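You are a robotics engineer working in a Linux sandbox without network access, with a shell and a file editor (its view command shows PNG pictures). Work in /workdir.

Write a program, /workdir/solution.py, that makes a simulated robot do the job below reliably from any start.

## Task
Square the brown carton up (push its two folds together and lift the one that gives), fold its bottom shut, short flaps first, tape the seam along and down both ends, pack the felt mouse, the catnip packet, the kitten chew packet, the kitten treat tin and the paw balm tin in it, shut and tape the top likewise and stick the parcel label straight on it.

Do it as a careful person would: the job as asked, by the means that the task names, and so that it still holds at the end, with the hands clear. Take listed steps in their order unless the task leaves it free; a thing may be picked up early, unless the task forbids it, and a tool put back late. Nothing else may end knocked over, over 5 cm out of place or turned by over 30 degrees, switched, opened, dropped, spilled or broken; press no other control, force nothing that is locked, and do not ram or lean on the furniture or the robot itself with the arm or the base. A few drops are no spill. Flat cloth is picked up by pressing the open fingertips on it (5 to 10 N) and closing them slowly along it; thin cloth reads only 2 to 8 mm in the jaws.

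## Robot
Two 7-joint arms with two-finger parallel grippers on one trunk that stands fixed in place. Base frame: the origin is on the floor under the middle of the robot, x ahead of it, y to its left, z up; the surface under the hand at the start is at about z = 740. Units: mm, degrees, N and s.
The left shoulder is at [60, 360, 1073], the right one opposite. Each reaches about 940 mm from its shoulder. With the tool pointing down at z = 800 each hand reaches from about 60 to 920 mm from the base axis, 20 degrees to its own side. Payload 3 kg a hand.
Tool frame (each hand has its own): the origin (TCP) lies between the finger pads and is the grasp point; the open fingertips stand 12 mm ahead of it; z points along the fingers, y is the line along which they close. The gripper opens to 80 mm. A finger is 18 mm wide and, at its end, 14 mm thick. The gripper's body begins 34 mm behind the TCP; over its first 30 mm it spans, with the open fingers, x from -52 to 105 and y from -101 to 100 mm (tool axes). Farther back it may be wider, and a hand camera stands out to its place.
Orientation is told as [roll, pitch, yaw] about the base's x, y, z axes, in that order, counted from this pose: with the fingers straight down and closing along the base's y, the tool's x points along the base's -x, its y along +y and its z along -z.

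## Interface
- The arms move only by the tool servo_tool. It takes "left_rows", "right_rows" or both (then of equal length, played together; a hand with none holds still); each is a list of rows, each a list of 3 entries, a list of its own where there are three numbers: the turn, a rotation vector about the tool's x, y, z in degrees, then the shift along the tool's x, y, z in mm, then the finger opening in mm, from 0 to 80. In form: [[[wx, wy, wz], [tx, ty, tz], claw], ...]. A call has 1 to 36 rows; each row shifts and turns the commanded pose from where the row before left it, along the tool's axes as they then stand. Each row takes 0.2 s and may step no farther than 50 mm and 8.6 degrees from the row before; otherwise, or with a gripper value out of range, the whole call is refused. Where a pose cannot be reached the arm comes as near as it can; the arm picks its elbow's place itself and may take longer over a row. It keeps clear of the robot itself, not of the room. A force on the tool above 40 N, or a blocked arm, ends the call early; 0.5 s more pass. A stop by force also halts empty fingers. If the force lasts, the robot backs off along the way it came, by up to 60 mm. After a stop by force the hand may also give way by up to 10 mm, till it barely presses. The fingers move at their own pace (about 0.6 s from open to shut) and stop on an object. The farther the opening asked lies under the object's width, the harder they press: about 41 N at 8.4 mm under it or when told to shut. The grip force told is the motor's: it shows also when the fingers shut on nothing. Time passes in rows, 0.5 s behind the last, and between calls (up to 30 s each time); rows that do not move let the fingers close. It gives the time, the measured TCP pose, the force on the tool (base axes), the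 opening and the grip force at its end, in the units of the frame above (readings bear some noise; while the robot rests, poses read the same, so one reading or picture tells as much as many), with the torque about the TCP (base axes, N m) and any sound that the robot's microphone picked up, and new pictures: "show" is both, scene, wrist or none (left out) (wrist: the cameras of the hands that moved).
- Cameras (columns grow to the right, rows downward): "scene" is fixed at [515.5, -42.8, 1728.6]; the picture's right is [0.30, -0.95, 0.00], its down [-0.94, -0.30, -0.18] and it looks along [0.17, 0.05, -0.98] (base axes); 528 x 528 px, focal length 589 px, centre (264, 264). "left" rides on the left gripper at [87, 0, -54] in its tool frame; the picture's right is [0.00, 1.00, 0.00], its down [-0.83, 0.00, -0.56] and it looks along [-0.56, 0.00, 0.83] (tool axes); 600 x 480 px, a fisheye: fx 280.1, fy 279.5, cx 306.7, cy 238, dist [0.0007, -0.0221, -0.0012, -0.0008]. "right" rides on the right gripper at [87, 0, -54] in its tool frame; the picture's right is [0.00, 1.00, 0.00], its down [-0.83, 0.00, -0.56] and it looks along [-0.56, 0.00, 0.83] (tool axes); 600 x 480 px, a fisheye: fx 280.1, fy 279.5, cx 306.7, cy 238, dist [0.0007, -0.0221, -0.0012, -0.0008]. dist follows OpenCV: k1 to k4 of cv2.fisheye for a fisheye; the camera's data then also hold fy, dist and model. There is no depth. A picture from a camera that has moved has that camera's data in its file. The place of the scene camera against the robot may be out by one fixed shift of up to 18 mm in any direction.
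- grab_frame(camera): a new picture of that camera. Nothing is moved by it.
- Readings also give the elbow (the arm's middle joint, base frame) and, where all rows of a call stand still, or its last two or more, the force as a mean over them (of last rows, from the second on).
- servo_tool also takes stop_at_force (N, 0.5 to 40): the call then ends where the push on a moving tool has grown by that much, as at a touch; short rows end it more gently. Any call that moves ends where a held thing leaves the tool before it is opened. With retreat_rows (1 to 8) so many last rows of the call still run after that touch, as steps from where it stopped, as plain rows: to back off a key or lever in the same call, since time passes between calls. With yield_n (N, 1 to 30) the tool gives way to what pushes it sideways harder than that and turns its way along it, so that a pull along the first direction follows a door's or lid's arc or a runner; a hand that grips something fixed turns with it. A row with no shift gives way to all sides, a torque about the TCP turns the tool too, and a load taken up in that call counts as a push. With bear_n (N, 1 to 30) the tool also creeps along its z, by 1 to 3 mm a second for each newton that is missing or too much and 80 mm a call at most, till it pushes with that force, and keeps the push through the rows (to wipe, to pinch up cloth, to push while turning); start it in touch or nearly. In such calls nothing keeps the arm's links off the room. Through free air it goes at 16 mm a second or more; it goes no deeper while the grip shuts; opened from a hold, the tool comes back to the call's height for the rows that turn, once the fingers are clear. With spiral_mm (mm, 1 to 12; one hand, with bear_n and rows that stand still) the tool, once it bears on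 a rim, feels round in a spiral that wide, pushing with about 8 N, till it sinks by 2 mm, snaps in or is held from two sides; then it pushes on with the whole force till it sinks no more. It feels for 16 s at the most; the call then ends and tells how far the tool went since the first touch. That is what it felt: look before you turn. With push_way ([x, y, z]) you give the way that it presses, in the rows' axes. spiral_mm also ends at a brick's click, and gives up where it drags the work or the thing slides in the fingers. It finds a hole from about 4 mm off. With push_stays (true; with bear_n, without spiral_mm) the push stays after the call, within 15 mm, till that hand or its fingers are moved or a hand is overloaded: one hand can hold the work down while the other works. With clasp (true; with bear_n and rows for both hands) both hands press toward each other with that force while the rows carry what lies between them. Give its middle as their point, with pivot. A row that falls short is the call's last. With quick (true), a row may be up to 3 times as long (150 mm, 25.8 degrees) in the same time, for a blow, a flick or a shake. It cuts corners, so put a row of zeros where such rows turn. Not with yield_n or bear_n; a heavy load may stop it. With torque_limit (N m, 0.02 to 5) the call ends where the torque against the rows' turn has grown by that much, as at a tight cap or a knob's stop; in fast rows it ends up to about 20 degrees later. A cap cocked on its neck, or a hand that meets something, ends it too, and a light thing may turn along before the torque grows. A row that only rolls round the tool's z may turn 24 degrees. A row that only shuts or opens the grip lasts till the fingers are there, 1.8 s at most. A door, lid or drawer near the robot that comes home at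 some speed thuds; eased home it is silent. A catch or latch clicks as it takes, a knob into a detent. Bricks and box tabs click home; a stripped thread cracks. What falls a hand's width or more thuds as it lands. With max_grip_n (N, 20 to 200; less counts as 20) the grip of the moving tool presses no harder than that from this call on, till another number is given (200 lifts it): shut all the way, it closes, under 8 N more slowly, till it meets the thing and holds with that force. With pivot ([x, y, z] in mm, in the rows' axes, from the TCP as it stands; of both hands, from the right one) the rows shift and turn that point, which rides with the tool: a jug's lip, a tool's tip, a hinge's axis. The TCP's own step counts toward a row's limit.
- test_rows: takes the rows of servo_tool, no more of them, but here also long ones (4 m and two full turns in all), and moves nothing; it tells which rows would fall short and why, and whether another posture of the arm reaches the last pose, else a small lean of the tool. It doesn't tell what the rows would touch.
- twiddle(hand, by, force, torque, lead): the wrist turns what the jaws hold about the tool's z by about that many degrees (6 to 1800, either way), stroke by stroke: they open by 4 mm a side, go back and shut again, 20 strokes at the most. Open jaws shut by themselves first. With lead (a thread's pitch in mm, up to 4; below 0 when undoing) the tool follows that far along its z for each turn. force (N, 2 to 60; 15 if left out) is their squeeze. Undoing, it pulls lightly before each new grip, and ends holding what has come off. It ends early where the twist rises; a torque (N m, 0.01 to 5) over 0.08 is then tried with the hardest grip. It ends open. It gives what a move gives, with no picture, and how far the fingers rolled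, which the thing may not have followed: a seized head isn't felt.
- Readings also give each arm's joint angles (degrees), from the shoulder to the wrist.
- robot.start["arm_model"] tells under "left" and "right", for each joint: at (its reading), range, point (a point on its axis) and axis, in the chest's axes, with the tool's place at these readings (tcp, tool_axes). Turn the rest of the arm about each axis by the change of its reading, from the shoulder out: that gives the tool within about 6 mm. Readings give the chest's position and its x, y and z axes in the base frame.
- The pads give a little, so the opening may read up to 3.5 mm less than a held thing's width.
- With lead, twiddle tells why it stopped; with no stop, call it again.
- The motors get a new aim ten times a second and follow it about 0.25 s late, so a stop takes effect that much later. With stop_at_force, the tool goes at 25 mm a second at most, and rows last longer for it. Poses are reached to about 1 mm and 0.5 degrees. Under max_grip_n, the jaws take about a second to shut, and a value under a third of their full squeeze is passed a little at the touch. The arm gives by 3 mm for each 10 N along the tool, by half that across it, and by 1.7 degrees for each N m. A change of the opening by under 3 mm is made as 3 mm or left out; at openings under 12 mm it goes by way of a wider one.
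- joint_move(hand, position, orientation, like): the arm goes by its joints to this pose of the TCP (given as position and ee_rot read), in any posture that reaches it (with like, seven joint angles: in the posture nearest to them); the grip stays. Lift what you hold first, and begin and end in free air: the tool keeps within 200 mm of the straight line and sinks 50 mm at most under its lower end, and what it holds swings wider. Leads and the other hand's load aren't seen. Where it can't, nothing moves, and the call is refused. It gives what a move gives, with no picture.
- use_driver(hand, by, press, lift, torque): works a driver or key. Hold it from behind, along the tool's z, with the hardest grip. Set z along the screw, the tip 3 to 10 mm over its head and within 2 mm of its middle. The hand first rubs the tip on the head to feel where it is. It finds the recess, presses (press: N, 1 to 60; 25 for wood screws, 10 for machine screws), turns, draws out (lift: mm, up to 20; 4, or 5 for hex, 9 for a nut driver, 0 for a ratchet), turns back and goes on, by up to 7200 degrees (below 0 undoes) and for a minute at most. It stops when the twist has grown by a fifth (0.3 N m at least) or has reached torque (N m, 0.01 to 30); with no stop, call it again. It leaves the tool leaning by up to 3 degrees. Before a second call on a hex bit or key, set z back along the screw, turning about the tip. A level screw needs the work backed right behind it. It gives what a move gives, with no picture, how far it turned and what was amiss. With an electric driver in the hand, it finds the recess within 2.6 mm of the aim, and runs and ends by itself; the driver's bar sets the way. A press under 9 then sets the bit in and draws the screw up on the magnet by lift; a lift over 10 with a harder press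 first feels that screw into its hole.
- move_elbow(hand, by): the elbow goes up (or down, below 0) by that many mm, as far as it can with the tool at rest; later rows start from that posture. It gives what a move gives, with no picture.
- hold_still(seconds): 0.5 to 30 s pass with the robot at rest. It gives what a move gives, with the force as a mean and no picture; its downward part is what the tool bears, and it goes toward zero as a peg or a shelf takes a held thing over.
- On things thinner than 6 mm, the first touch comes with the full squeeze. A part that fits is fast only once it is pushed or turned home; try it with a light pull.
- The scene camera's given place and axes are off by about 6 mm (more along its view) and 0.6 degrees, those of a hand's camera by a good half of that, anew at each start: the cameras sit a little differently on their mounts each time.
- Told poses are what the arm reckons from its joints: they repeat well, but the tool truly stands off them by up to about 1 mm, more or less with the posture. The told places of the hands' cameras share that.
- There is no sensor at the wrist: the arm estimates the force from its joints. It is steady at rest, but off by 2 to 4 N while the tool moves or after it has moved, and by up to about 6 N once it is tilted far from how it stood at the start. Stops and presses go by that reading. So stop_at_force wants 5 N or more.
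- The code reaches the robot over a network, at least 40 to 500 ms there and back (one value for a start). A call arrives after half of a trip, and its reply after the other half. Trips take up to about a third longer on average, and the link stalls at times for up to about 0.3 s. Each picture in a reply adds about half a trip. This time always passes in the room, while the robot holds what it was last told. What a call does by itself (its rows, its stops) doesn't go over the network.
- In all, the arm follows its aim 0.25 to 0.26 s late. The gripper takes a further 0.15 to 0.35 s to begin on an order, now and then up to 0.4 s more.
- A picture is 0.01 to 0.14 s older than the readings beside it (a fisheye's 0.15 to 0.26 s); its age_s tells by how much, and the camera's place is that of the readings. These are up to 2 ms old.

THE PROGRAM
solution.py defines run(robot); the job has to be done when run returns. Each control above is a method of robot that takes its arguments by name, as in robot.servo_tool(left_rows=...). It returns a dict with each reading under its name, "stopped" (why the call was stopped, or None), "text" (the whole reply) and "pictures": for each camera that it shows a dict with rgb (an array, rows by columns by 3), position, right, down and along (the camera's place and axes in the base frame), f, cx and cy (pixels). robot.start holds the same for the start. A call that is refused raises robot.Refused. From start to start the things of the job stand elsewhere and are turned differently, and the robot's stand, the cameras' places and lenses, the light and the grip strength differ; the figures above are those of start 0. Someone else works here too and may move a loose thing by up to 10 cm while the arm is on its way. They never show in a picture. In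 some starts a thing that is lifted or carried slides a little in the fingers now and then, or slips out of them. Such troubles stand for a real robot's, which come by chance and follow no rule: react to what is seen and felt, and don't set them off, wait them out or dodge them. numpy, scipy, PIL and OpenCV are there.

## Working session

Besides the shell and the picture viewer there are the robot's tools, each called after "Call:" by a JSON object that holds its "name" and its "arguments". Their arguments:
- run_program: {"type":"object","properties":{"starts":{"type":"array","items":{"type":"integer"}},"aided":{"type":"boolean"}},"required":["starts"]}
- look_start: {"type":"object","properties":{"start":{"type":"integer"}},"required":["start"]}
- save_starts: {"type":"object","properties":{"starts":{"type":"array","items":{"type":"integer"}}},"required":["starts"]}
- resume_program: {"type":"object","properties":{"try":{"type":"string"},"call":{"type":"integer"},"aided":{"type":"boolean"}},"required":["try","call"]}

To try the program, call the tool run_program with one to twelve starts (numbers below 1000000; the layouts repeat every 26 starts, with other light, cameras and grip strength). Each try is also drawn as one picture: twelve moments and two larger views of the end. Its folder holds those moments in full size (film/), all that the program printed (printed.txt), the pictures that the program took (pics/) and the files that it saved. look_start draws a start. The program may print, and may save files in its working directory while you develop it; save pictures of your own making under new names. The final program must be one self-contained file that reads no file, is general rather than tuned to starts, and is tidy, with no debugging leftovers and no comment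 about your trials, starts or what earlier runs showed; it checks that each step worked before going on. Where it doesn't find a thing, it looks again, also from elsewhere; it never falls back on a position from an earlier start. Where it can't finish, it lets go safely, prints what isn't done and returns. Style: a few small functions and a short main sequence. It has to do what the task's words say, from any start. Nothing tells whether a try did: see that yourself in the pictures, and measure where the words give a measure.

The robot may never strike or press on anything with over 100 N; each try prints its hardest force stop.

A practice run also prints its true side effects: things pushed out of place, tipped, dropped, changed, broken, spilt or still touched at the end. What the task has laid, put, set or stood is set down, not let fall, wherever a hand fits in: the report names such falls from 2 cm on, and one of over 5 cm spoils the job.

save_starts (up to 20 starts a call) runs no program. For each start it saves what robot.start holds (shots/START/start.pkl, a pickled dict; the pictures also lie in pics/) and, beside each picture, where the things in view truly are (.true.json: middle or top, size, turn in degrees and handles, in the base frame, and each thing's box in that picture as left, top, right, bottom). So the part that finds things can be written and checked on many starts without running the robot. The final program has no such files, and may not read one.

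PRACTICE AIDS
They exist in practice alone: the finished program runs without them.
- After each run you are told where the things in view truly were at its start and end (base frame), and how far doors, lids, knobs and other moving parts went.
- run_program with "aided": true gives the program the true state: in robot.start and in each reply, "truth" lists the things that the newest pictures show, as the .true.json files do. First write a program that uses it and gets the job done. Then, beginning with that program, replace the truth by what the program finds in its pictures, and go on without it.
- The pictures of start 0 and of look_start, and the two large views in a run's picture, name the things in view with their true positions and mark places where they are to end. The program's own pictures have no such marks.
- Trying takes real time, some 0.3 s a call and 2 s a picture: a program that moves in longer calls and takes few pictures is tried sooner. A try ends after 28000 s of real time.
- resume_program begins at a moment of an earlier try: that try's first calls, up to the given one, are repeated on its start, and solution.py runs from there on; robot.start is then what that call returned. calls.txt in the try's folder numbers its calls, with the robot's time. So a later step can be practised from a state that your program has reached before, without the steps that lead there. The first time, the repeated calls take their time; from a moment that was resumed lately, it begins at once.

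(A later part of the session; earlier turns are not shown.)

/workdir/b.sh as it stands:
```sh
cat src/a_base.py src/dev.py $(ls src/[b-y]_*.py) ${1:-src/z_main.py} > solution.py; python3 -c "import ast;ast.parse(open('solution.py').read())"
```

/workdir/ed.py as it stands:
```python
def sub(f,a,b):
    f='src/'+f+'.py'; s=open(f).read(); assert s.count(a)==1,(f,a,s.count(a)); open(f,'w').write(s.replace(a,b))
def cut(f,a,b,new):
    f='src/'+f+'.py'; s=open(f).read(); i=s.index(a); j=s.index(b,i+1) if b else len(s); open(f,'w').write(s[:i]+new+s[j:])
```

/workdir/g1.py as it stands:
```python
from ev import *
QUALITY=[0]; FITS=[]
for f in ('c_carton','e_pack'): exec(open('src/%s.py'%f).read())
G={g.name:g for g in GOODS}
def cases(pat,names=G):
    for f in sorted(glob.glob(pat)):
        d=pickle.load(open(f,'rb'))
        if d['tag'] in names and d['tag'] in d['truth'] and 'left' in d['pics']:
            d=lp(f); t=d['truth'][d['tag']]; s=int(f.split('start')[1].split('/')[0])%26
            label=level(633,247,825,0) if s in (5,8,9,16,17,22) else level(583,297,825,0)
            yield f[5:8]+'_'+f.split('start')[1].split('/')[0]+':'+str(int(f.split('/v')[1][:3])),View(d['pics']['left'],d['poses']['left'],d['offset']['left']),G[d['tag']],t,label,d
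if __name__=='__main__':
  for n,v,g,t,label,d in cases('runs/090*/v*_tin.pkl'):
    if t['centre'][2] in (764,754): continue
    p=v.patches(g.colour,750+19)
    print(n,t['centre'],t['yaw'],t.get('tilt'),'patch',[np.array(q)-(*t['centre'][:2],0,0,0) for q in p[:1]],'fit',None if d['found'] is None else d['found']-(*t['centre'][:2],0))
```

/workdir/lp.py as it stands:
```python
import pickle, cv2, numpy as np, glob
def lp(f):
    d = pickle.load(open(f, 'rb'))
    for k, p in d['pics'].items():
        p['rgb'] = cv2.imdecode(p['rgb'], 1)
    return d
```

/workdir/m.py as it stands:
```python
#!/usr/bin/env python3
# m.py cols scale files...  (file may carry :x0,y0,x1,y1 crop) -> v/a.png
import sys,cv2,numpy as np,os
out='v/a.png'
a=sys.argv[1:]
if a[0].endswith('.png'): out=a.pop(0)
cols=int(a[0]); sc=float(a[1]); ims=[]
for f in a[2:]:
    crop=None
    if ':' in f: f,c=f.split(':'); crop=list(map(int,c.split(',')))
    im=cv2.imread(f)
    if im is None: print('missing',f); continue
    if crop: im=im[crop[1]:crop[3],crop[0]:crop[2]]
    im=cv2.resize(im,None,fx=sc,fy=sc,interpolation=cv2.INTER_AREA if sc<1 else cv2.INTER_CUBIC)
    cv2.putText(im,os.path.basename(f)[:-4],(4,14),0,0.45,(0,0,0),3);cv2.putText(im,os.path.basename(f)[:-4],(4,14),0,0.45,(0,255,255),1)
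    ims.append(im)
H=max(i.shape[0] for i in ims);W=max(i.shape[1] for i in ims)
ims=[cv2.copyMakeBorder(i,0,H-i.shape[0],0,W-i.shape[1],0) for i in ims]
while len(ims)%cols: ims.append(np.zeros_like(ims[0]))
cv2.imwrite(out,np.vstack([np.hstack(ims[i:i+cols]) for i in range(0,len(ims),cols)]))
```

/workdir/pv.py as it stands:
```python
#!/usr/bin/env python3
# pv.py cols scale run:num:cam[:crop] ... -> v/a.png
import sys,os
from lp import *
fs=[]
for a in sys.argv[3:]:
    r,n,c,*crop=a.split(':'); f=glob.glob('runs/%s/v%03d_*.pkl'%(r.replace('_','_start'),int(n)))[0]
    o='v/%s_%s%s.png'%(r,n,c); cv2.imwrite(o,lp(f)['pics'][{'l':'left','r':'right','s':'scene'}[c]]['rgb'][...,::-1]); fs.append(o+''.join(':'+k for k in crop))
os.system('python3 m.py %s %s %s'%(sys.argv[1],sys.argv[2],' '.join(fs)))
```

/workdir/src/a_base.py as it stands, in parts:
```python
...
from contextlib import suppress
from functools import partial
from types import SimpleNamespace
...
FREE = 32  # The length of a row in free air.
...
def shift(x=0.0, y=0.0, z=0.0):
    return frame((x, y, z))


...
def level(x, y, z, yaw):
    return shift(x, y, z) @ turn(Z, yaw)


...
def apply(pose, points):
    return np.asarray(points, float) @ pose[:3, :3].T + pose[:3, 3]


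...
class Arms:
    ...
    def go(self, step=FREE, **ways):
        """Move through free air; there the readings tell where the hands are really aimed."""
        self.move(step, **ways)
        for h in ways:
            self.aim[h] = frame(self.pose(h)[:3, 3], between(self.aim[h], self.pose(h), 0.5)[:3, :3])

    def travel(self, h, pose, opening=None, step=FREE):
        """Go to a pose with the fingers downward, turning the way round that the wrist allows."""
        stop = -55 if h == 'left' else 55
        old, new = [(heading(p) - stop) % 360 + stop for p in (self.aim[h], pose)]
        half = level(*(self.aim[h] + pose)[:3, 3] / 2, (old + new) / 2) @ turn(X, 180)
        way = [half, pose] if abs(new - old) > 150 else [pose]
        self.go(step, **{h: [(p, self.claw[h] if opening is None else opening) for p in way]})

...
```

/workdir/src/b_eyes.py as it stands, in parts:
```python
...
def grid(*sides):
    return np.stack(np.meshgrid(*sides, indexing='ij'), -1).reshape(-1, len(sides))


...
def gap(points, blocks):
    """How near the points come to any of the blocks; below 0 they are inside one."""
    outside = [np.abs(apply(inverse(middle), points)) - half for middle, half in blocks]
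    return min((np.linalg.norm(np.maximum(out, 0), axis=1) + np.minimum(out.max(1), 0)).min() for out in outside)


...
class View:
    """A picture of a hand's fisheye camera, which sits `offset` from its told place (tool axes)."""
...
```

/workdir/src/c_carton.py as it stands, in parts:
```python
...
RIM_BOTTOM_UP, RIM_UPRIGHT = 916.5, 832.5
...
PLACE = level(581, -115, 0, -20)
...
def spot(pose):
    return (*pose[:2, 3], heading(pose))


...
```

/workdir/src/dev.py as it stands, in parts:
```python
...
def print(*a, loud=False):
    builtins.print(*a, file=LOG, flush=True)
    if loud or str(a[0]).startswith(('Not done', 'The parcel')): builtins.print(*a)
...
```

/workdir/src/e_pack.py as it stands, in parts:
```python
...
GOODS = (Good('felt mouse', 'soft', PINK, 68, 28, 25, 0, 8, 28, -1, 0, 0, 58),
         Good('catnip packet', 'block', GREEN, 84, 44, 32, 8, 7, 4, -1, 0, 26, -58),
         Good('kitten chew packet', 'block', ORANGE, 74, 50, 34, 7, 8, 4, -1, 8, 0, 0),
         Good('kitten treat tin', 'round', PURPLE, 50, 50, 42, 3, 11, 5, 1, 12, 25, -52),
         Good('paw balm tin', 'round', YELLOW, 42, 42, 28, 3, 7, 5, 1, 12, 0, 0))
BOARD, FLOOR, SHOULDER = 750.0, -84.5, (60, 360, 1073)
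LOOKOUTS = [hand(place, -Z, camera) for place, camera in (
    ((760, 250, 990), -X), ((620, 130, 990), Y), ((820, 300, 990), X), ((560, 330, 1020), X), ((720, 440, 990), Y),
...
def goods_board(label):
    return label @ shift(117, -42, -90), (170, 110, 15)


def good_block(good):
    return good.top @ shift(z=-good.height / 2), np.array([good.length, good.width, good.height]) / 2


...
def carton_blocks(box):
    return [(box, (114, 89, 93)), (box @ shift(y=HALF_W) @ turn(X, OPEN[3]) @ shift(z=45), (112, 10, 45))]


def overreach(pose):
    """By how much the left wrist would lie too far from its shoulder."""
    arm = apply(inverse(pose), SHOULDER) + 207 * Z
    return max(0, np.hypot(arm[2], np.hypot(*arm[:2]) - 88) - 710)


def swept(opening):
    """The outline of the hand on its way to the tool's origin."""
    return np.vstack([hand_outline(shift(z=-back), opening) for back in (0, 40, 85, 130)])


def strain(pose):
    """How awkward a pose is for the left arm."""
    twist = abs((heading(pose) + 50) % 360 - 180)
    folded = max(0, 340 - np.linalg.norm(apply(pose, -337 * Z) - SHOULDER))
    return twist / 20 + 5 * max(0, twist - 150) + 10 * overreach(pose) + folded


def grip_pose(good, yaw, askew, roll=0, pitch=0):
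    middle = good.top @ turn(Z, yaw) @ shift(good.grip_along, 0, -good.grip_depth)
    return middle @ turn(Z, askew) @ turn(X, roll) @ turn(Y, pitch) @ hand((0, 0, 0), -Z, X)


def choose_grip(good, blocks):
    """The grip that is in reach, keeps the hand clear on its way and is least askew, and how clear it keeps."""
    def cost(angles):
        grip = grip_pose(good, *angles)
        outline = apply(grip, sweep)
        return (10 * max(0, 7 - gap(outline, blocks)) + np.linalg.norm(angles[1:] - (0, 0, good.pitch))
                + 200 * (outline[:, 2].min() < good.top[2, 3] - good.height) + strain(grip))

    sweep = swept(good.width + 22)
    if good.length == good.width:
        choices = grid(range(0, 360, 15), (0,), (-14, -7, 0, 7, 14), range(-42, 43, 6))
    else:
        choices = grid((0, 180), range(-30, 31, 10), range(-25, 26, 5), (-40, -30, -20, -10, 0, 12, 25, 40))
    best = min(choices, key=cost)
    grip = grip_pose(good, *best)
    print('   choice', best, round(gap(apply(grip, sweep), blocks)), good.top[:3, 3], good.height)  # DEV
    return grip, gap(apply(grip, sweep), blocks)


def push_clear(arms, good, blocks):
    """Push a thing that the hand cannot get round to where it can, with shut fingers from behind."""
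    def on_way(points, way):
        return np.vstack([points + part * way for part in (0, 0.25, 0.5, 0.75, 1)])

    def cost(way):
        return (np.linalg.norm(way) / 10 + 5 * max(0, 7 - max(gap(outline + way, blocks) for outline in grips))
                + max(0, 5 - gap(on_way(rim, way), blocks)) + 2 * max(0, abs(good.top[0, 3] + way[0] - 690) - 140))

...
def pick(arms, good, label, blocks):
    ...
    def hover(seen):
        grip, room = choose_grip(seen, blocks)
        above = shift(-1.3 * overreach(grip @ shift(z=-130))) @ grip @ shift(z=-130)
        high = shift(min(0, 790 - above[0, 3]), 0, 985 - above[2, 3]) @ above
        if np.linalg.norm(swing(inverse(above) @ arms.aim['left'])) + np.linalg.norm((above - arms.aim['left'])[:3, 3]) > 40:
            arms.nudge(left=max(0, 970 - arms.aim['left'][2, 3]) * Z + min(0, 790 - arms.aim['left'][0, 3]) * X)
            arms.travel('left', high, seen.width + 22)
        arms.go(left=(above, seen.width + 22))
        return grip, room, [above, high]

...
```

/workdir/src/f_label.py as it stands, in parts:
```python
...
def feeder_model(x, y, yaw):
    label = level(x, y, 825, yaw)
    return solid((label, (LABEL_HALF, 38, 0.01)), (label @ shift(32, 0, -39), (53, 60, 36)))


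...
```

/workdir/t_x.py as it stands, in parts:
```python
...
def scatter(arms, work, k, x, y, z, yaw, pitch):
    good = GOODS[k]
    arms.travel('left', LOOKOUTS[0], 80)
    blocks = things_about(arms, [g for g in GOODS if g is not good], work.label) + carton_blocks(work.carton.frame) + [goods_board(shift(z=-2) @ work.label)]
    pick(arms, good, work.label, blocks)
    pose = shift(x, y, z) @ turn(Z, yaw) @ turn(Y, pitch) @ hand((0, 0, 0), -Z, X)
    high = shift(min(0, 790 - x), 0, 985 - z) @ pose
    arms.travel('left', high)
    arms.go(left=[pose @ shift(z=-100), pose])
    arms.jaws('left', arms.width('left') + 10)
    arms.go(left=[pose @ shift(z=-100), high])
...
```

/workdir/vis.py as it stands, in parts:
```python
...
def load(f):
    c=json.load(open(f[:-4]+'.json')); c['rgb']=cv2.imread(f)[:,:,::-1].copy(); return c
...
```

```bash
cd /workdir; grep -v "^SEE.*carton\|packed\|^While\|^STEP\|^swept" runs/092_start29/log.txt | cut -c1-210 | head -120
```

```text
SEE 1 #5 t=464 kitten treat tin [835.8 193.2 -42.7] q0.26 err [-0.2  0.2] (0, 837, 313, -89, 0.3, 0.7) (0, 753, 316, 86, 0.27, 0.5) 
   choice [180   0   0  12] 15 [835.8 193.2 792. ] 42
SEE 2 #9 t=470 kitten treat tin [837.5 192.5 -45. ] q0.25 err [ 1.5 -0.5] (0, 837, 192, -45, 0.25, 0.6) (0, 837, 192, -43, 0.24, 0.6) 
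   choice [180   0   0  12] 15 [837.5 192.5 792. ] 42
   grip 50.2 18.5
   #16 NOTE stopped in row 4 (left hand): the held thing left the tool; the commanded pose is now the measured one
FAILED #16 t=483 stopped in row 4 (left hand): the held thing left the tool; the commanded pose is now the  | move:148 < pick:1206 < scatter:1461 < pack:1470
end #16 t=483 l[818.5 210.5 887.5] F[0.4 1.1 0.1] w45 q[  2  48  11  78  -1  45 -36] r[ 640.2 -479.3 1080. ] F[ 2.1  1.2 -0.5] w0 q[  -1    7  -12  108    2   65 -103]
SEE 3 #19 t=483 failed None q0.00 err  
SEE 4 #30 t=504 paw balm tin [755.7 216.2   0. ] q0.18 err [-0.3  1.2] (0, 837, 313, -88, 0.31, 0.7) (0, 753, 316, -93, 0.26, 0.5) 
   choice [195   0   0  12] 9 [755.7 216.2 778. ] 28
SEE 5 #34 t=509 paw balm tin [756.9 215.    0. ] q0.21 err [ 0.9 -0. ] (0, 757, 215, 22, 0.21, 0.8) (0, 757, 215, 0, 0.21, 0.7) 
   choice [180   0   0  12] 7 [756.9 215.  778. ] 28
   grip 41.9 18.4
   #43 NOTE stopped in row 7 (left hand): the force on the tool passed its limit at 102 N (the readings are from after the stop); the commanded pose is now the measured one
FAILED #43 t=526 stopped in row 7 (left hand): the force on the tool passed its limit at 102 N (the reading | move:148 < go:153 < scatter:1465 < pack:1470
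end #43 t=526 l[673.8 454.5 846.8] F[ 0.  -0.7  3.1] w42 q[ -8  28   0 121   0  19  -8] r[ 640.1 -480.  1079.4] F[ 0.1  1.2 -0.4] w14 q[  -2    8  -10  108    2   65 -103]
SEE 6 #46 t=526 failed None q0.00 err  
   #51 NOTE heard: thud
SEE 7 #58 t=548 kitten chew packet [752.8 315.3  86.7] q0.27 err [0.8 0.3] (0, 835, 312, -89, 0.31, 0.7) (0, 753, 315, 87, 0.27, 0.5) 
   choice [  0 -30   0  25] 7 [752.8 315.3 784. ] 34
SEE 8 #62 t=555 kitten chew packet [753.  315.8  86.9] q0.24 err [1.  0.8] (0, 753, 316, 87, 0.24, 0.7) (0, 753, 314, 87, 0.23, 0.7) 
   choice [  0 -30   0  25] 7 [753.  315.8 784. ] 34
FAILED #65 t=560 the hand met something on its way to the kitten chew packet | pick:1198 < scatter:1461 < pack:1470
end #65 t=560 l[758.8 331.1 798.2] F[ 1.1 -0.1  2.3] w72 q[ -20   60   26   71   -3   67 -125] r[ 639.9 -479.8 1079.1] F[ 1.5 -0.4 -0.3] w14 q[  -3    7   -9  108    1   65 -102]
SEE 9 #68 t=560 failed None q0.00 err  
SEE 10 #78 t=581 catnip packet [836.2 313.  -88.8] q0.31 err [ 0.2 -0. ] (0, 836, 313, -89, 0.31, 0.7) (0, 753, 316, -92, 0.27, 0.5) 
   choice [180   0   0   0] 10 [836.2 313.  782. ] 32
SEE 11 #82 t=588 catnip packet [836.  311.5 -88.6] q0.32 err [ 0.  -1.5] (0, 836, 311, -89, 0.32, 0.7) (0, 836, 312, -89, 0.32, 0.7) 
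   choice [180   0   0   0] 10 [836.  311.5 782. ] 32
   grip 43.6 10.8
   #88 NOTE stopped in row 4 (left hand): the held thing left the tool; the commanded pose is now the measured one
FAILED #88 t=598 stopped in row 4 (left hand): the held thing left the tool; the commanded pose is now the  | move:148 < pick:1205 < scatter:1461 < pack:1470
end #88 t=598 l[836.5 319.6 814.7] F[0.7 0.7 0.1] w40 q[ -8  64  18  58 -19  61 -78] r[ 639.4 -479.9 1079.2] F[ 1.1  1.5 -0.2] w14 q[  -4    7   -8  108    1   65 -102]
SEE 12 #91 t=598 failed None q0.00 err  
   #95 NOTE left hand out of reach, approached as far as the arm can: row 14 (row 14: the arm is stretched; short by 9.0 mm and 0.0 degrees)
SEE 13 #102 t=619 felt mouse [681. 174.   0.] q0.12 err [20.  1.] 
   choice [180 -20   0 -10] 6 [681. 174. 775.] 25
SEE 14 #106 t=623 felt mouse [680. 173.   0.] q0.00 err [19.  0.] 
   choice [180 -20   0   0] 6 [680. 173. 775.] 25
   grip 16.8 17.6
rest 774.0 #119 t=651 l[ 575.6 -138.7  773.8] F[-0.9 -0.2  0. ] w17 q[ 27  56  22  82 -25  47 -53]
   in box felt mouse 1500
SEE 17 #136 t=674 catnip packet [836.3 312.7 -89. ] q0.31 err [ 0.3 -0.3] (0, 836, 313, -89, 0.31, 0.7) (0, 752, 316, 87, 0.26, 0.5) 
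   choice [180   0   0   0] 11 [836.3 312.7 782. ] 32
SEE 18 #140 t=680 catnip packet [836.3 311.2 -89. ] q0.33 err [ 0.3 -1.8] (0, 836, 311, -89, 0.33, 0.7) (0, 836, 311, -89, 0.32, 0.7) 
   choice [180   0   0   0] 11 [836.3 311.2 782. ] 32
   grip 43.6 11.2
   #146 NOTE stopped in row 4 (left hand): the held thing left the tool; the commanded pose is now the measured one
FAILED #146 t=690 stopped in row 4 (left hand): the held thing left the tool; the commanded pose is now the  | move:148 < pick:1205 < pack:1272 < pack:1471
end #146 t=690 l[835.6 319.4 814.7] F[ 0.6 -0.4 -0.6] w40 q[ -4  63  12  59 -13  60 -81] r[ 640.2 -480.1 1079.3] F[ 0.5  0.4 -0.9] w14 q[  -5    7   -7  108    1   65 -102]
SEE 19 #149 t=690 failed None q0.00 err  
   in box catnip packet 0
   in box catnip packet 0
SEE 22 #166 t=724 catnip packet [836.6 311.9 -88.8] q0.31 err [ 0.6 -1.1] (0, 837, 312, -89, 0.31, 0.7) (0, 753, 317, -93, 0.26, 0.5) 
   choice [180   0   0   0] 11 [836.6 311.9 782. ] 32
SEE 23 #170 t=731 catnip packet [836.9 311.4 -89.3] q0.33 err [ 0.9 -1.6] (0, 837, 311, -89, 0.33, 0.7) (0, 837, 312, -89, 0.33, 0.7) 
   choice [180   0   0   0] 11 [836.9 311.4 782. ] 32
   grip 43.6 10.6
rest 780.1 #182 t=759 l[ 550.7 -128.7  779.8] F[ 1.5 -0.3 -0.5] w44 q[ 30  68  22  54 -11  84 -63]
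   in box catnip packet 2860
SEE 26 #199 t=784 kitten chew packet [752.5 315.2  86.9] q0.27 err [0.5 0.2] (0, 753, 315, 87, 0.27, 0.4) (0, 834, 206, -40, 0.26, 0.6) 
   choice [ 0  0 10  0] 5 [752.5 315.2 784. ] 34
SEE 27 #203 t=790 kitten chew packet [751.9 313.9  86.9] q0.30 err [-0.1 -1.1] (0, 752, 314, 87, 0.3, 0.6) (0, 752, 314, 87, 0.29, 0.6) 
   choice [ 0  0 10  0] 5 [751.9 313.9 784. ] 34
   grip 51.5 17.6
   #209 NOTE stopped in row 4 (left hand): the held thing left the tool; the commanded pose is now the measured one
FAILED #209 t=801 stopped in row 4 (left hand): the held thing left the tool; the commanded pose is now the  | move:148 < pick:1205 < pack:1272 < pack:1471
end #209 t=801 l[759.4 320.7 813.6] F[-0.2  0.7  0. ] w46 q[ -4  52  10  77  -9  62 -85] r[ 639.9 -480.1 1079.8] F[1.  1.4 0.6] w14 q[  -5    7   -6  108    1   65 -102]
SEE 28 #212 t=801 failed None q0.00 err  
   in box kitten chew packet 8
   #223 tight left [ 49  33 -10  85  -2  66 111] travel
   in box kitten chew packet 0
SEE 31 #229 t=833 kitten chew packet [750.6 315.1 -92.9] q0.27 err [0.6 1.1] (0, 751, 315, -93, 0.27, 0.5) (0, 834, 205, -40, 0.26, 0.6) 
   choice [180 -20  10  12] 6 [750.6 315.1 784. ] 34
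SEE 32 #233 t=840 kitten chew packet [749.9 313.7  86.7] q0.28 err [-0.1 -0.3] (0, 750, 314, 87, 0.28, 0.7) (0, 750, 313, -93, 0.27, 0.6) 
   choice [  0 -20  10  12] 6 [749.9 313.7 784. ] 34
   grip 50.8 13.5
   #240 NOTE stopped in row 7 (left hand): the held thing left the tool; the commanded pose is now the measured one
FAILED #240 t=853 stopped in row 7 (left hand): the held thing left the tool; the commanded pose is now the  | move:148 < pick:1206 < pack:1272 < pack:1471
end #240 t=853 l[780.4 336.7 950. ] F[0.3 1.1 0.4] w45 q[  -8   50   14   60   -3   85 -109] r[ 640.1 -480.  1079.8] F[ 0.9  1.  -0.3] w14 q[  -6    7   -6  108    1   65 -102]
SEE 33 #243 t=853 failed None q0.00 err  
   #247 NOTE left hand out of reach, approached as far as the arm can: row 6 (row 6: the arm is stretched; short by 5.0 mm and 0.0 degrees)
   in box kitten chew packet 0
   in box kitten chew packet 0
SEE 36 #260 t=884 kitten chew packet [768.6 340.6  67.1] q0.23 err [-0.4  0.6] (0, 835, 206, -38, 0.26, 0.6) (0, 769, 341, 67, 0.23, 0.5) 
   choice [ 0  0  0 12] 8 [768.6 340.6 784. ] 34
SEE 37 #264 t=891 kitten chew packet [769.1 338.8  67.6] q0.35 err [ 0.1 -1.2] (0, 769, 339, 68, 0.35, 0.6) (0, 769, 339, 67, 0.35, 0.6) 
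   choice [ 0  0 -5 12] 7 [769.1 338.8 784. ] 34
   grip 50.5 14.4
rest 774.0 #276 t=922 l[ 577.8 -147.3  779.7] F[-1. -1.  0.] w50 q[ 28  55  20  84 -13  42 -62]
   in box kitten chew packet 3080
SEE 40 #289 t=936 kitten treat tin [833.8 205.4 -42.6] q0.26 err [ 0.8 -0.6] (0, 834, 205, -43, 0.26, 0.6) (1, 833, 206, -13, 0.13, 0.6) 
   choice [180   0   0  12] 19 [833.8 205.4 792. ] 42
SEE 41 #293 t=941 kitten treat tin [834.8 205.3 -45. ] q0.24 err [ 1.8 -0.7] (0, 835, 205, -45, 0.24, 0.7) (0, 834, 205, -42, 0.24, 0.6) 
   choice [180   0   0  12] 19 [834.8 205.3 792. ] 42
   grip 49.8 18.2
   #301 tight left [ 49  34 -10  83  -6  68 113] travel
rest 786.7 #305 t=969 l[572.  -76.4 785.9] F[ 0.7  1.6 -1.3] w50 q[ 44  63  -6  58   2  86 108]
   #308 tight left [ 50  49 -11  84  -4  53 115] make_room
   in box kitten treat tin 932
SEE 44 #322 t=991 paw balm tin None q0.12 err  tilt 180
SEE 45 #324 t=995 paw balm tin None q0.12 err  tilt 180
SEE 46 #326 t=998 paw balm tin [602.8 464.6  -0. ] q0.19 err [ 1.8 -2.4] (0, 603, 465, 0, 0.19, 0.5) (1, 595, 470, 54, 0.14, 0.5) tilt 180
   choice [135   0   0  12] 27 [602.8 464.6 768. ] 28
SEE 47 #330 t=1007 paw balm tin None q0.12 err  (1, 611, 444, 85, 0.05, 0.0) (0, 606, 443, 0, 0.04, 0.0) tilt 180
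SEE 48 #332 t=1009 paw balm tin None q0.12 err  (0, 601, 467, -1, 0.05, 0.1) (1, 594, 467, 142, 0.04, 0.1) tilt 180
SEE 49 #334 t=1012 paw balm tin None q0.12 err  (0, 603, 467, 0, 0.12, 0.6) (0, 603, 467, 0, 0.11, 0.6) tilt 180
FAILED #334 t=1012 the paw balm tin cannot be found | find:433 < see:1178 < home_in:440 < pick:1191 < pack:1272 < pack:1471
end #334 t=1012 l[611.1 486.2 963.5] F[-0.3 -0.5 -0.1] w64 q[-11   8  -4 127  16  40 -72] r[ 640.4 -480.2 1080.6] F[0.9 0.7 0.4] w14 q[  -6    7   -5  108    1   65 -102]
SEE 50 #337 t=1012 failed None q0.00 err  
   #345 tight left [ 34  34  11  83 -18  69 119] travel
   in box paw balm tin 0
   in box paw balm tin 12
SEE 53 #354 t=1043 paw balm tin None q0.12 err  tilt 180
SEE 54 #356 t=1046 paw balm tin None q0.12 err  tilt 180
SEE 55 #358 t=1050 paw balm tin [603.4 465.9  13.3] q0.20 err [ 2.4 -1.1] (0, 603, 466, 13, 0.2, 0.4) (1, 595, 471, 55, 0.14, 0.4) tilt 180
   choice [120   0   0  12] 30 [603.4 465.9 768. ] 28
SEE 56 #362 t=1058 paw balm tin None q0.12 err  (0, 614, 470, 13, 0.01, 0.0) (1, 603, 466, 73, 0.01, 0.0) tilt 180
SEE 57 #364 t=1060 paw balm tin None q0.12 err  (1, 596, 468, -4, 0.05, 0.0) (0, 591, 475, 13, 0.03, 0.0) tilt 180
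```

View /workdir/runs/092_start29/film.png

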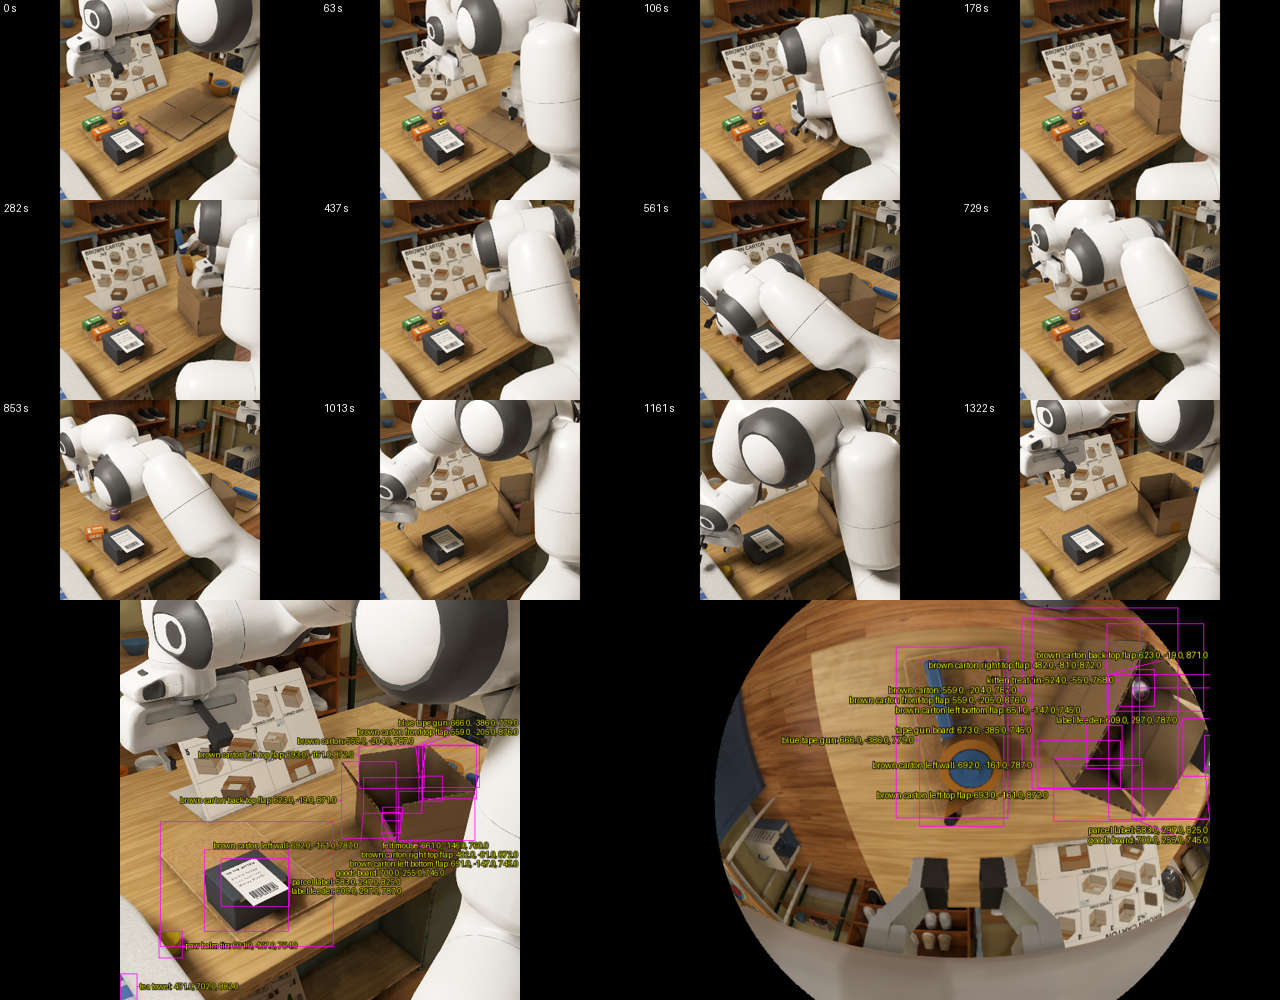

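```bash
cd /workdir && for f in runs/07[0-9]*/log.txt runs/08*/log.txt runs/09*/log.txt; do s=$(grep "^   grip\|FAILED.*left hand.*left the tool" $f | grep -v take_label | awk '/grip/{printf " %d/%d",$2,$3} /FAILED/{printf "X"}'); [ -n "$s" ] && echo "${f:5:12}$s"; done; grep -A3 "FAILED #425" runs/092_start29/log.txt | cut -c1-200;  grep -B4 "FAILED #425" runs/092_start29/log.txt | cut -c1-200; python3 pv.py 3 0.7 092_29:46:l 092_29:47:l 092_29:49:l 092_29:74:l 092_29:74:s 092_29:9:l
```

```text
070_start104 43/11 43/12 40/21 40/20 20/8X
071_start28/ 42/15 42/15 40/20 40/20 24/10 15/19 52/19 52/19 48/20 48/20
071_start30/ 43/9 43/9 40/19 40/19 19/17 16/17 52/16 52/15 48/18 48/18
074_start31/ 46/18 45/16 40/19 40/19 16/18 16/17
074_start41/ 42/17 42/16 40/17 40/17 16/18 16/17 52/19 51/18 49/18 49/18
076_start32/ 16/17 43/13 51/17 49/18 41/18
077_start29/ 17/15 43/10 51/13 49/17X 44/0 44/0 44/0
077_start43/ 16/18 44/17 51/18 48/19 41/16
077_start44/ 16/17 43/13 50/18 49/21X 47/20
077_start45/ 15/21 43/11 51/15 49/19 41/19
077_start46/ 15/18X 15/18 43/12 45/0 49/12 49/19
077_start47/ 16/16 42/17 51/17 49/17
077_start48/ 16/22 43/9 51/13 49/21
078_start45/ 16/17 15/16 16/16 43/11 43/10 31/13 51/15 49/11 49/12 49/19 49/19 49/19 41/18 41/19 40/19
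079_start29/ 16/17 43/10 51/13 49/18 41/17
079_start31/ 16/18 45/17 51/19 48/20 40/18
079_start44/ 16/17 42/14 50/18 49/17 40/20X 40/20
079_start49/ 0/23
079_start50/ 16/17 42/18 50/17 49/18 41/18
079_start51/ 0/0
081_start49/ 64/16 64/16 17/16
082_start49/ 17/16
084_start51/ 16/15 42/14 51/17 49/16 40/15
087_start29/ 17/17 43/10X 43/10 51/13X 51/16X 49/10 49/17X 48/17X
087_start42/ 16/17 44/19 51/19 49/19 40/20
087_start46/ 16/19 28/0 43/12 51/18 49/20 41/18X
087_start49/ 17/16 42/14 50/17 49/17 40/17
087_start50/ 17/18 42/18 50/18 49/19 41/16
087_start52/ 16/16 42/16 51/17 49/18 40/17
088_start46/ 41/18
089_start46/ 40/19
090_start46/ 41/18 40/19 40/19 39/18 39/19 27/19 27/19X 40/18 39/20 39/19 39/18 39/19 39/19 40/19 40/19 39/18 29/18 39/17 39/19 40/18 39/20 39/19
092_start29/ 50/18X 41/18 43/10X 16/17 43/11X 43/10 51/17X 50/13X 50/14 49/18
FAILED #425 t=1160 stopped in row 4 (left hand): the force on the tool passed its limit at 56 N (the readings | move:148 < go:153 < hover:1187 < home_in:439 < pick:1191 < pack:1272 < pack:1471
end #425 t=1160 l[584.1 487.7 893. ] F[-1.3 -0.9  3.8] w63 q[-51  16  35 133   4  29 -71] r[ 639.9 -480.2 1079.9] F[ 1.3  1.6 -1.3] w14 q[  -8    7   -4  108    1   65 -102]
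SEE 74 #428 t=1160 failed None q0.00 err  
While trying to pack the paw balm tin: stopped in row 4 (left hand): the force on the tool passed its limit at 56 N (the readings are from after the stop); the commanded pose is now the measured one.
SEE 72 #420 t=1149 paw balm tin None q0.12 err  tilt 180
SEE 73 #422 t=1152 paw balm tin [602.7 464.2   9.9] q0.19 err [ 1.7 -2.8] (0, 603, 464, 10, 0.19, 0.5) (1, 597, 471, 47, 0.13, 0.5) tilt 180
   choice [120   0   0  12] 36 [602.7 464.2 768. ] 28
   #425 NOTE stopped in row 4 (left hand): the force on the tool passed its limit at 56 N (the readings are from after the stop); the commanded pose is now the measured one
FAILED #425 t=1160 stopped in row 4 (left hand): the force on the tool passed its limit at 56 N (the readings | move:148 < go:153 < hover:1187 < home_in:439 < pick:1191 < pack:1272 < pack:1471
```

View /workdir/v/a.png

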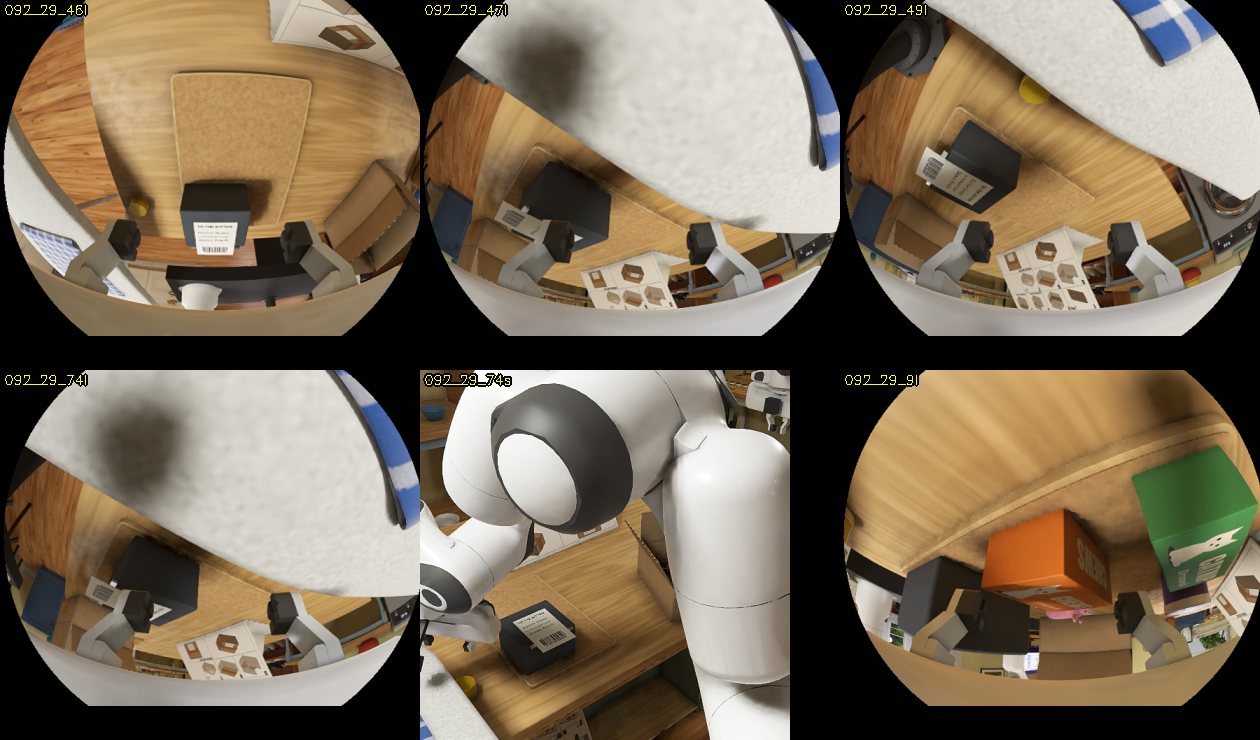

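```bash
cd /workdir && cat > e1.py <<'E'
from ed import *
sub('e_pack',"74, 50, 34, 7, 8, 4,","74, 50, 34, 7, 6, 4,")
sub('e_pack',"for back in (0, 40, 85, 130)","for back in (0, 18, 45, 85, 130)")
sub('e_pack',"""(-40, -30, -20, -10, 0, 12, 25, 40))
""","""(-40, -30, -20, -10, 0, 12, 25, 40))
        blocks = blocks + [good_block(good)] * (good.shape != 'soft')
""")
sub('e_pack',"LOOKOUTS = [","BESIDE_TABLE = (shift(600, 715, 790), (500, 200, 100))\nLOOKOUTS = [")
sub('e_pack',"[goods_board(shift(z=-2) @ work.label)]","[goods_board(shift(z=-2) @ work.label), BESIDE_TABLE]")
E
python3 e1.py; cat > g11.py <<'E'
from g1 import *
exec(open('src/f_label.py').read())
import json
for f in sorted(glob.glob('shots/*/pics/000_left.true.json'),key=lambda f:int(f.split('/')[1]))[:26]:
    J=json.load(open(f)); J=J if isinstance(J,list) else next(v for v in J.values() if isinstance(v,list))
    print(f.split('/')[1],*[(e['name'][:9],*map(int,e['centre'])) for e in J if 'centre' in e and not any(k in e['name'] for k in ('carton','tin','packet','mouse','label','board','gun')) and e['centre'][0]<1200 and abs(e['centre'][1])<900],end=' | ')
print()
for dx,dy in ((0,0),(50,-50)):
  label=level(583+dx,297+dy,825,0)
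  P=[g._replace(top=level(x+dx,y+dy,750+g.height,yaw)) for g,(x,y,yaw) in zip(GOODS,((680,173,0),(836,313,-88),(752,315,87),(836,193,0),(756,215,0)))]
  base=[(label, (60, 42, 8)), feeder_model(*spot(label))[1][1]]+carton_blocks(PLACE@shift(z=RIM_UPRIGHT))+[goods_board(shift(z=-2)@label),BESIDE_TABLE]
  for i,g in enumerate(P): t=time.process_time(); choose_grip(g,base+[good_block(h) for h in P[i+1:]])
  print(time.process_time()-t)
  for x,y in ((602,465),(690,454),(948,315),(520,200),(720,60)): choose_grip(GOODS[4]._replace(top=level(x,y,768,0)),base)
E
python3 g11.py
```

```text
0 | 1 | 2 | 3 | 4 | 5 ('tea towel', 500, 652, 882) | 6 | 7 | 8 | 9 | 10 | 11 | 12 | 13 | 14 | 15 | 16 ('tea towel', 500, 652, 882) | 17 | 18 | 19 | 20 | 21 | 22 | 23 ('tea towel', 450, 702, 882) | 24 | 25 | 
   choice [180 -20   0   0] 5 [680. 173. 775.] 25
   choice [180   0   0   0] 11 [836. 313. 782.] 32
   choice [ 0  0 10 12] 6 [752. 315. 784.] 34
   choice [135   0   0  12] 19 [836. 193. 792.] 42
   choice [120   0   0  12] 9 [756. 215. 778.] 28
1.0274998699999998
   choice [255   0   7   6] -7 [602. 465. 768.] 28
   choice [270   0   0  12] 7 [690. 454. 768.] 28
   choice [  0   0  -7 -42] 9 [948. 315. 768.] 28
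   choice [195   0   7  18] 7 [520. 200. 768.] 28
   choice [105   0   0  12] 15 [720.  60. 768.] 28
   choice [180 -20   0   0] 5 [730. 123. 775.] 25
   choice [180  20  -5  25] 0 [886. 263. 782.] 32
   choice [ 0  0 10 12] 6 [802. 265. 784.] 34
   choice [135   0   0  24] 13 [886. 143. 792.] 42
   choice [120   0   0  12] 9 [806. 165. 778.] 28
0.9813870400000013
   choice [270   0   0  18] 9 [602. 465. 768.] 28
   choice [255   0   0  12] 12 [690. 454. 768.] 28
   choice [165   0  -7  30] 9 [948. 315. 768.] 28
   choice [195   0   0  12] 9 [520. 200. 768.] 28
   choice [75  0  0 12] 14 [720.  60. 768.] 28
```

```bash
cd /workdir && grep -h "choice.*88[0-9].* 782" runs/087_start42/log.txt runs/079_start31/log.txt; cat > e1.py <<'E'
from ed import *
sub('e_pack',"BESIDE_TABLE = (shift(600, 715, 790), (500, 200, 100))\n","")
sub('e_pack',"""    blocks += carton_blocks(work.carton.frame) + [goods_board(shift(z=-2) @ work.label), BESIDE_TABLE]
""","""    beside_table = (shift(0, 420, -35) @ work.label, (500, 200, 100))
    blocks += carton_blocks(work.carton.frame) + [goods_board(shift(z=-2) @ work.label), beside_table]
""")
E
python3 e1.py; cat > g11.py <<'E'
from g1 import *
exec(open('src/f_label.py').read())
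dx,dy=50,-50
label=level(583+dx,297+dy,825,0)
P=[g._replace(top=level(x+dx,y+dy,750+g.height,yaw)) for g,(x,y,yaw) in zip(GOODS,((680,173,0),(836,313,-88),(752,315,87),(836,193,0),(756,215,0)))]
base=[(label, (60, 42, 8)), feeder_model(*spot(label))[1][1]]+carton_blocks(PLACE@shift(z=RIM_UPRIGHT))+[goods_board(shift(z=-2)@label)]
for d in (3,5,7):
    g=P[1]._replace(grip_depth=d); B=base+[good_block(h) for h in P[2:]]; grip,_=choose_grip(g,B); o=apply(grip,swept(66)); print(d,[round(gap(o,[b])) for b in B+[good_block(g)]],overreach(grip))
    for a in ((180,0,-10,0),(180,0,-15,0),(180,0,-10,12),(180,10,-10,12),(180,10,-10,25),(0,0,10,0),(0,0,10,12)):
        grip=grip_pose(g,*a); o=apply(grip,swept(66)); print('     ',a,[round(gap(o,[b])) for b in B+[good_block(g)]],round(overreach(grip)))
E
python3 g11.py
```

```text
   choice [ 0 30 -5 12] 8 [883.4 264.6 782. ] 32
   choice [180  30   0  25] 10 [887.2 264.4 782. ] 32
   choice [180  30   0  25] 9 [888.9 265.6 782. ] 32
   choice [180  10 -10  12] 3 [886. 263. 782.] 32
3 [71, 49, 301, 258, 9, 3, 61, 46, 6] 0
      (180, 0, -10, 0) [78, 55, 300, 250, 11, 5, 49, 53, 8] 6
      (180, 0, -15, 0) [70, 48, 294, 244, 7, 0, 48, 51, 7] 0
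      (180, 0, -10, 12) [78, 55, 316, 276, 9, 3, 63, 62, 8] 3
      (180, 10, -10, 12) [71, 49, 301, 258, 9, 3, 61, 46, 6] 0
      (180, 10, -10, 25) [72, 45, 309, 276, 8, -2, 77, 56, 6] 0
      (0, 0, 10, 0) [78, 56, 251, 204, 11, 5, 25, 38, 8] 9
      (0, 0, 10, 12) [79, 56, 218, 175, 9, 3, 2, 30, 8] 17
   choice [180  20  -5  25] 2 [886. 263. 782.] 32
5 [67, 46, 297, 262, 10, 2, 75, 47, 4] 0
      (180, 0, -10, 0) [78, 55, 300, 250, 9, 3, 48, 53, 8] 6
      (180, 0, -15, 0) [69, 48, 293, 244, 5, -2, 47, 51, 7] 0
      (180, 0, -10, 12) [77, 54, 316, 277, 7, 1, 62, 62, 8] 3
      (180, 10, -10, 12) [71, 48, 301, 258, 7, 1, 60, 45, 6] 0
      (180, 10, -10, 25) [72, 45, 309, 276, 6, -4, 76, 55, 6] 0
      (0, 0, 10, 0) [78, 55, 251, 203, 9, 3, 23, 38, 8] 9
      (0, 0, 10, 12) [78, 56, 218, 174, 7, 2, 0, 29, 8] 17
   choice [180  20  -5  25] 0 [886. 263. 782.] 32
7 [67, 45, 297, 263, 8, 0, 75, 46, 4] 0
      (180, 0, -10, 0) [77, 54, 300, 250, 7, 1, 47, 52, 8] 7
      (180, 0, -15, 0) [69, 47, 293, 244, 3, -3, 46, 51, 7] 0
      (180, 0, -10, 12) [77, 54, 316, 277, 5, -1, 61, 61, 8] 3
      (180, 10, -10, 12) [70, 48, 301, 259, 5, -1, 59, 44, 6] 0
      (180, 10, -10, 25) [71, 44, 309, 277, 4, -6, 74, 54, 6] 0
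      (0, 0, 10, 0) [77, 55, 251, 203, 7, 1, 21, 37, 8] 9
      (0, 0, 10, 12) [78, 56, 218, 174, 5, 2, -2, 29, 8] 17
```

```bash
cd /workdir && cat > e1.py <<'E'
from ed import *
sub('e_pack',"84, 44, 32, 8, 7, 4,","84, 44, 32, 8, 5, 4,")
cut('e_pack','def choose_grip','def push_clear','''def choose_grip(good, blocks):
    """The grip that is in reach, keeps the hand clear on its way and is least askew: its pose, its opening and how clear it keeps."""
    def cost(angles):
        grip = grip_pose(good, *angles)
        outline = apply(grip, swept(opening(angles[1])))
        return (10 * max(0, 7 - gap(outline, blocks)) + np.linalg.norm(angles[1:] - (0, 0, good.pitch))
                + 200 * (outline[:, 2].min() < good.top[2, 3] - good.height) + strain(grip))

    def opening(askew):
        return min(80, good.width + 22 + abs(askew) / 2 * (good.shape != 'soft'))

    if good.length == good.width:
        choices = grid(range(0, 360, 15), (0,), (-14, -7, 0, 7, 14), range(-42, 43, 6))
    else:
        choices = grid((0, 180), range(-30, 31, 10), range(-25, 26, 5), (-40, -30, -20, -10, 0, 12, 20, 28, 40))
        blocks = blocks + [good_block(good)] * (good.shape != 'soft')
    best = min(choices, key=cost)
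    grip, wide = grip_pose(good, *best), opening(best[1])
    print('   choice', best, round(gap(apply(grip, swept(wide)), blocks)), good.top[:3, 3], good.height)  # DEV
    return grip, wide, gap(apply(grip, swept(wide)), blocks)


''')
sub('e_pack','def swept(','@cache\ndef swept(')
sub('a_base','import partial','import cache, partial')
sub('e_pack','grip, room = choose_grip','grip, opening, room = choose_grip')
sub('e_pack',"arms.travel('left', high, seen.width + 22)","arms.travel('left', high, opening)")
sub('e_pack',"arms.go(left=(above, seen.width + 22))","arms.go(left=(above, opening))")
E
python3 e1.py; cat > g11.py <<'E'
from g1 import *
exec(open('src/f_label.py').read())
for dx,dy in ((0,0),(50,-50),(54,-50)):
  label=level(583+dx,297+dy,825,0)
  P=[g._replace(top=level(x+dx,y+dy,750+g.height,yaw)) for g,(x,y,yaw) in zip(GOODS,((680,173,0),(836,313,-88),(752,315,87),(836,193,0),(756,215,0)))]
  base=[(label, (60, 42, 8)), feeder_model(*spot(label))[1][1]]+carton_blocks(PLACE@shift(z=RIM_UPRIGHT))+[goods_board(shift(z=-2)@label),(shift(0, 420, -35) @ label, (500, 200, 100))]
  for i,g in enumerate(P): choose_grip(g,base+[good_block(h) for h in P[i+1:]])
E
python3 g11.py; sh b.sh
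```

```text
   choice [180 -20   0   0] 5 [680. 173. 775.] 25
   choice [180   0   0   0] 11 [836. 313. 782.] 32
   choice [ 0  0 10 12] 6 [752. 315. 784.] 34
   choice [135   0   0  12] 19 [836. 193. 792.] 42
   choice [120   0   0  12] 9 [756. 215. 778.] 28
   choice [180 -20   0   0] 5 [730. 123. 775.] 25
   choice [180  30   0  28] 6 [886. 263. 782.] 32
   choice [ 0  0 10 12] 6 [802. 265. 784.] 34
   choice [135   0   0  24] 13 [886. 143. 792.] 42
   choice [120   0   0  12] 9 [806. 165. 778.] 28
   choice [180 -20   0   0] 5 [734. 123. 775.] 25
   choice [180  30   0  28] 6 [890. 263. 782.] 32
   choice [ 0  0 10 12] 6 [806. 265. 784.] 34
   choice [150   0   0  24] 10 [890. 143. 792.] 42
   choice [120   0   0  12] 9 [810. 165. 778.] 28
```

```bash
cd /workdir
cp -r src old/src_093
```

```text
(no output)
```

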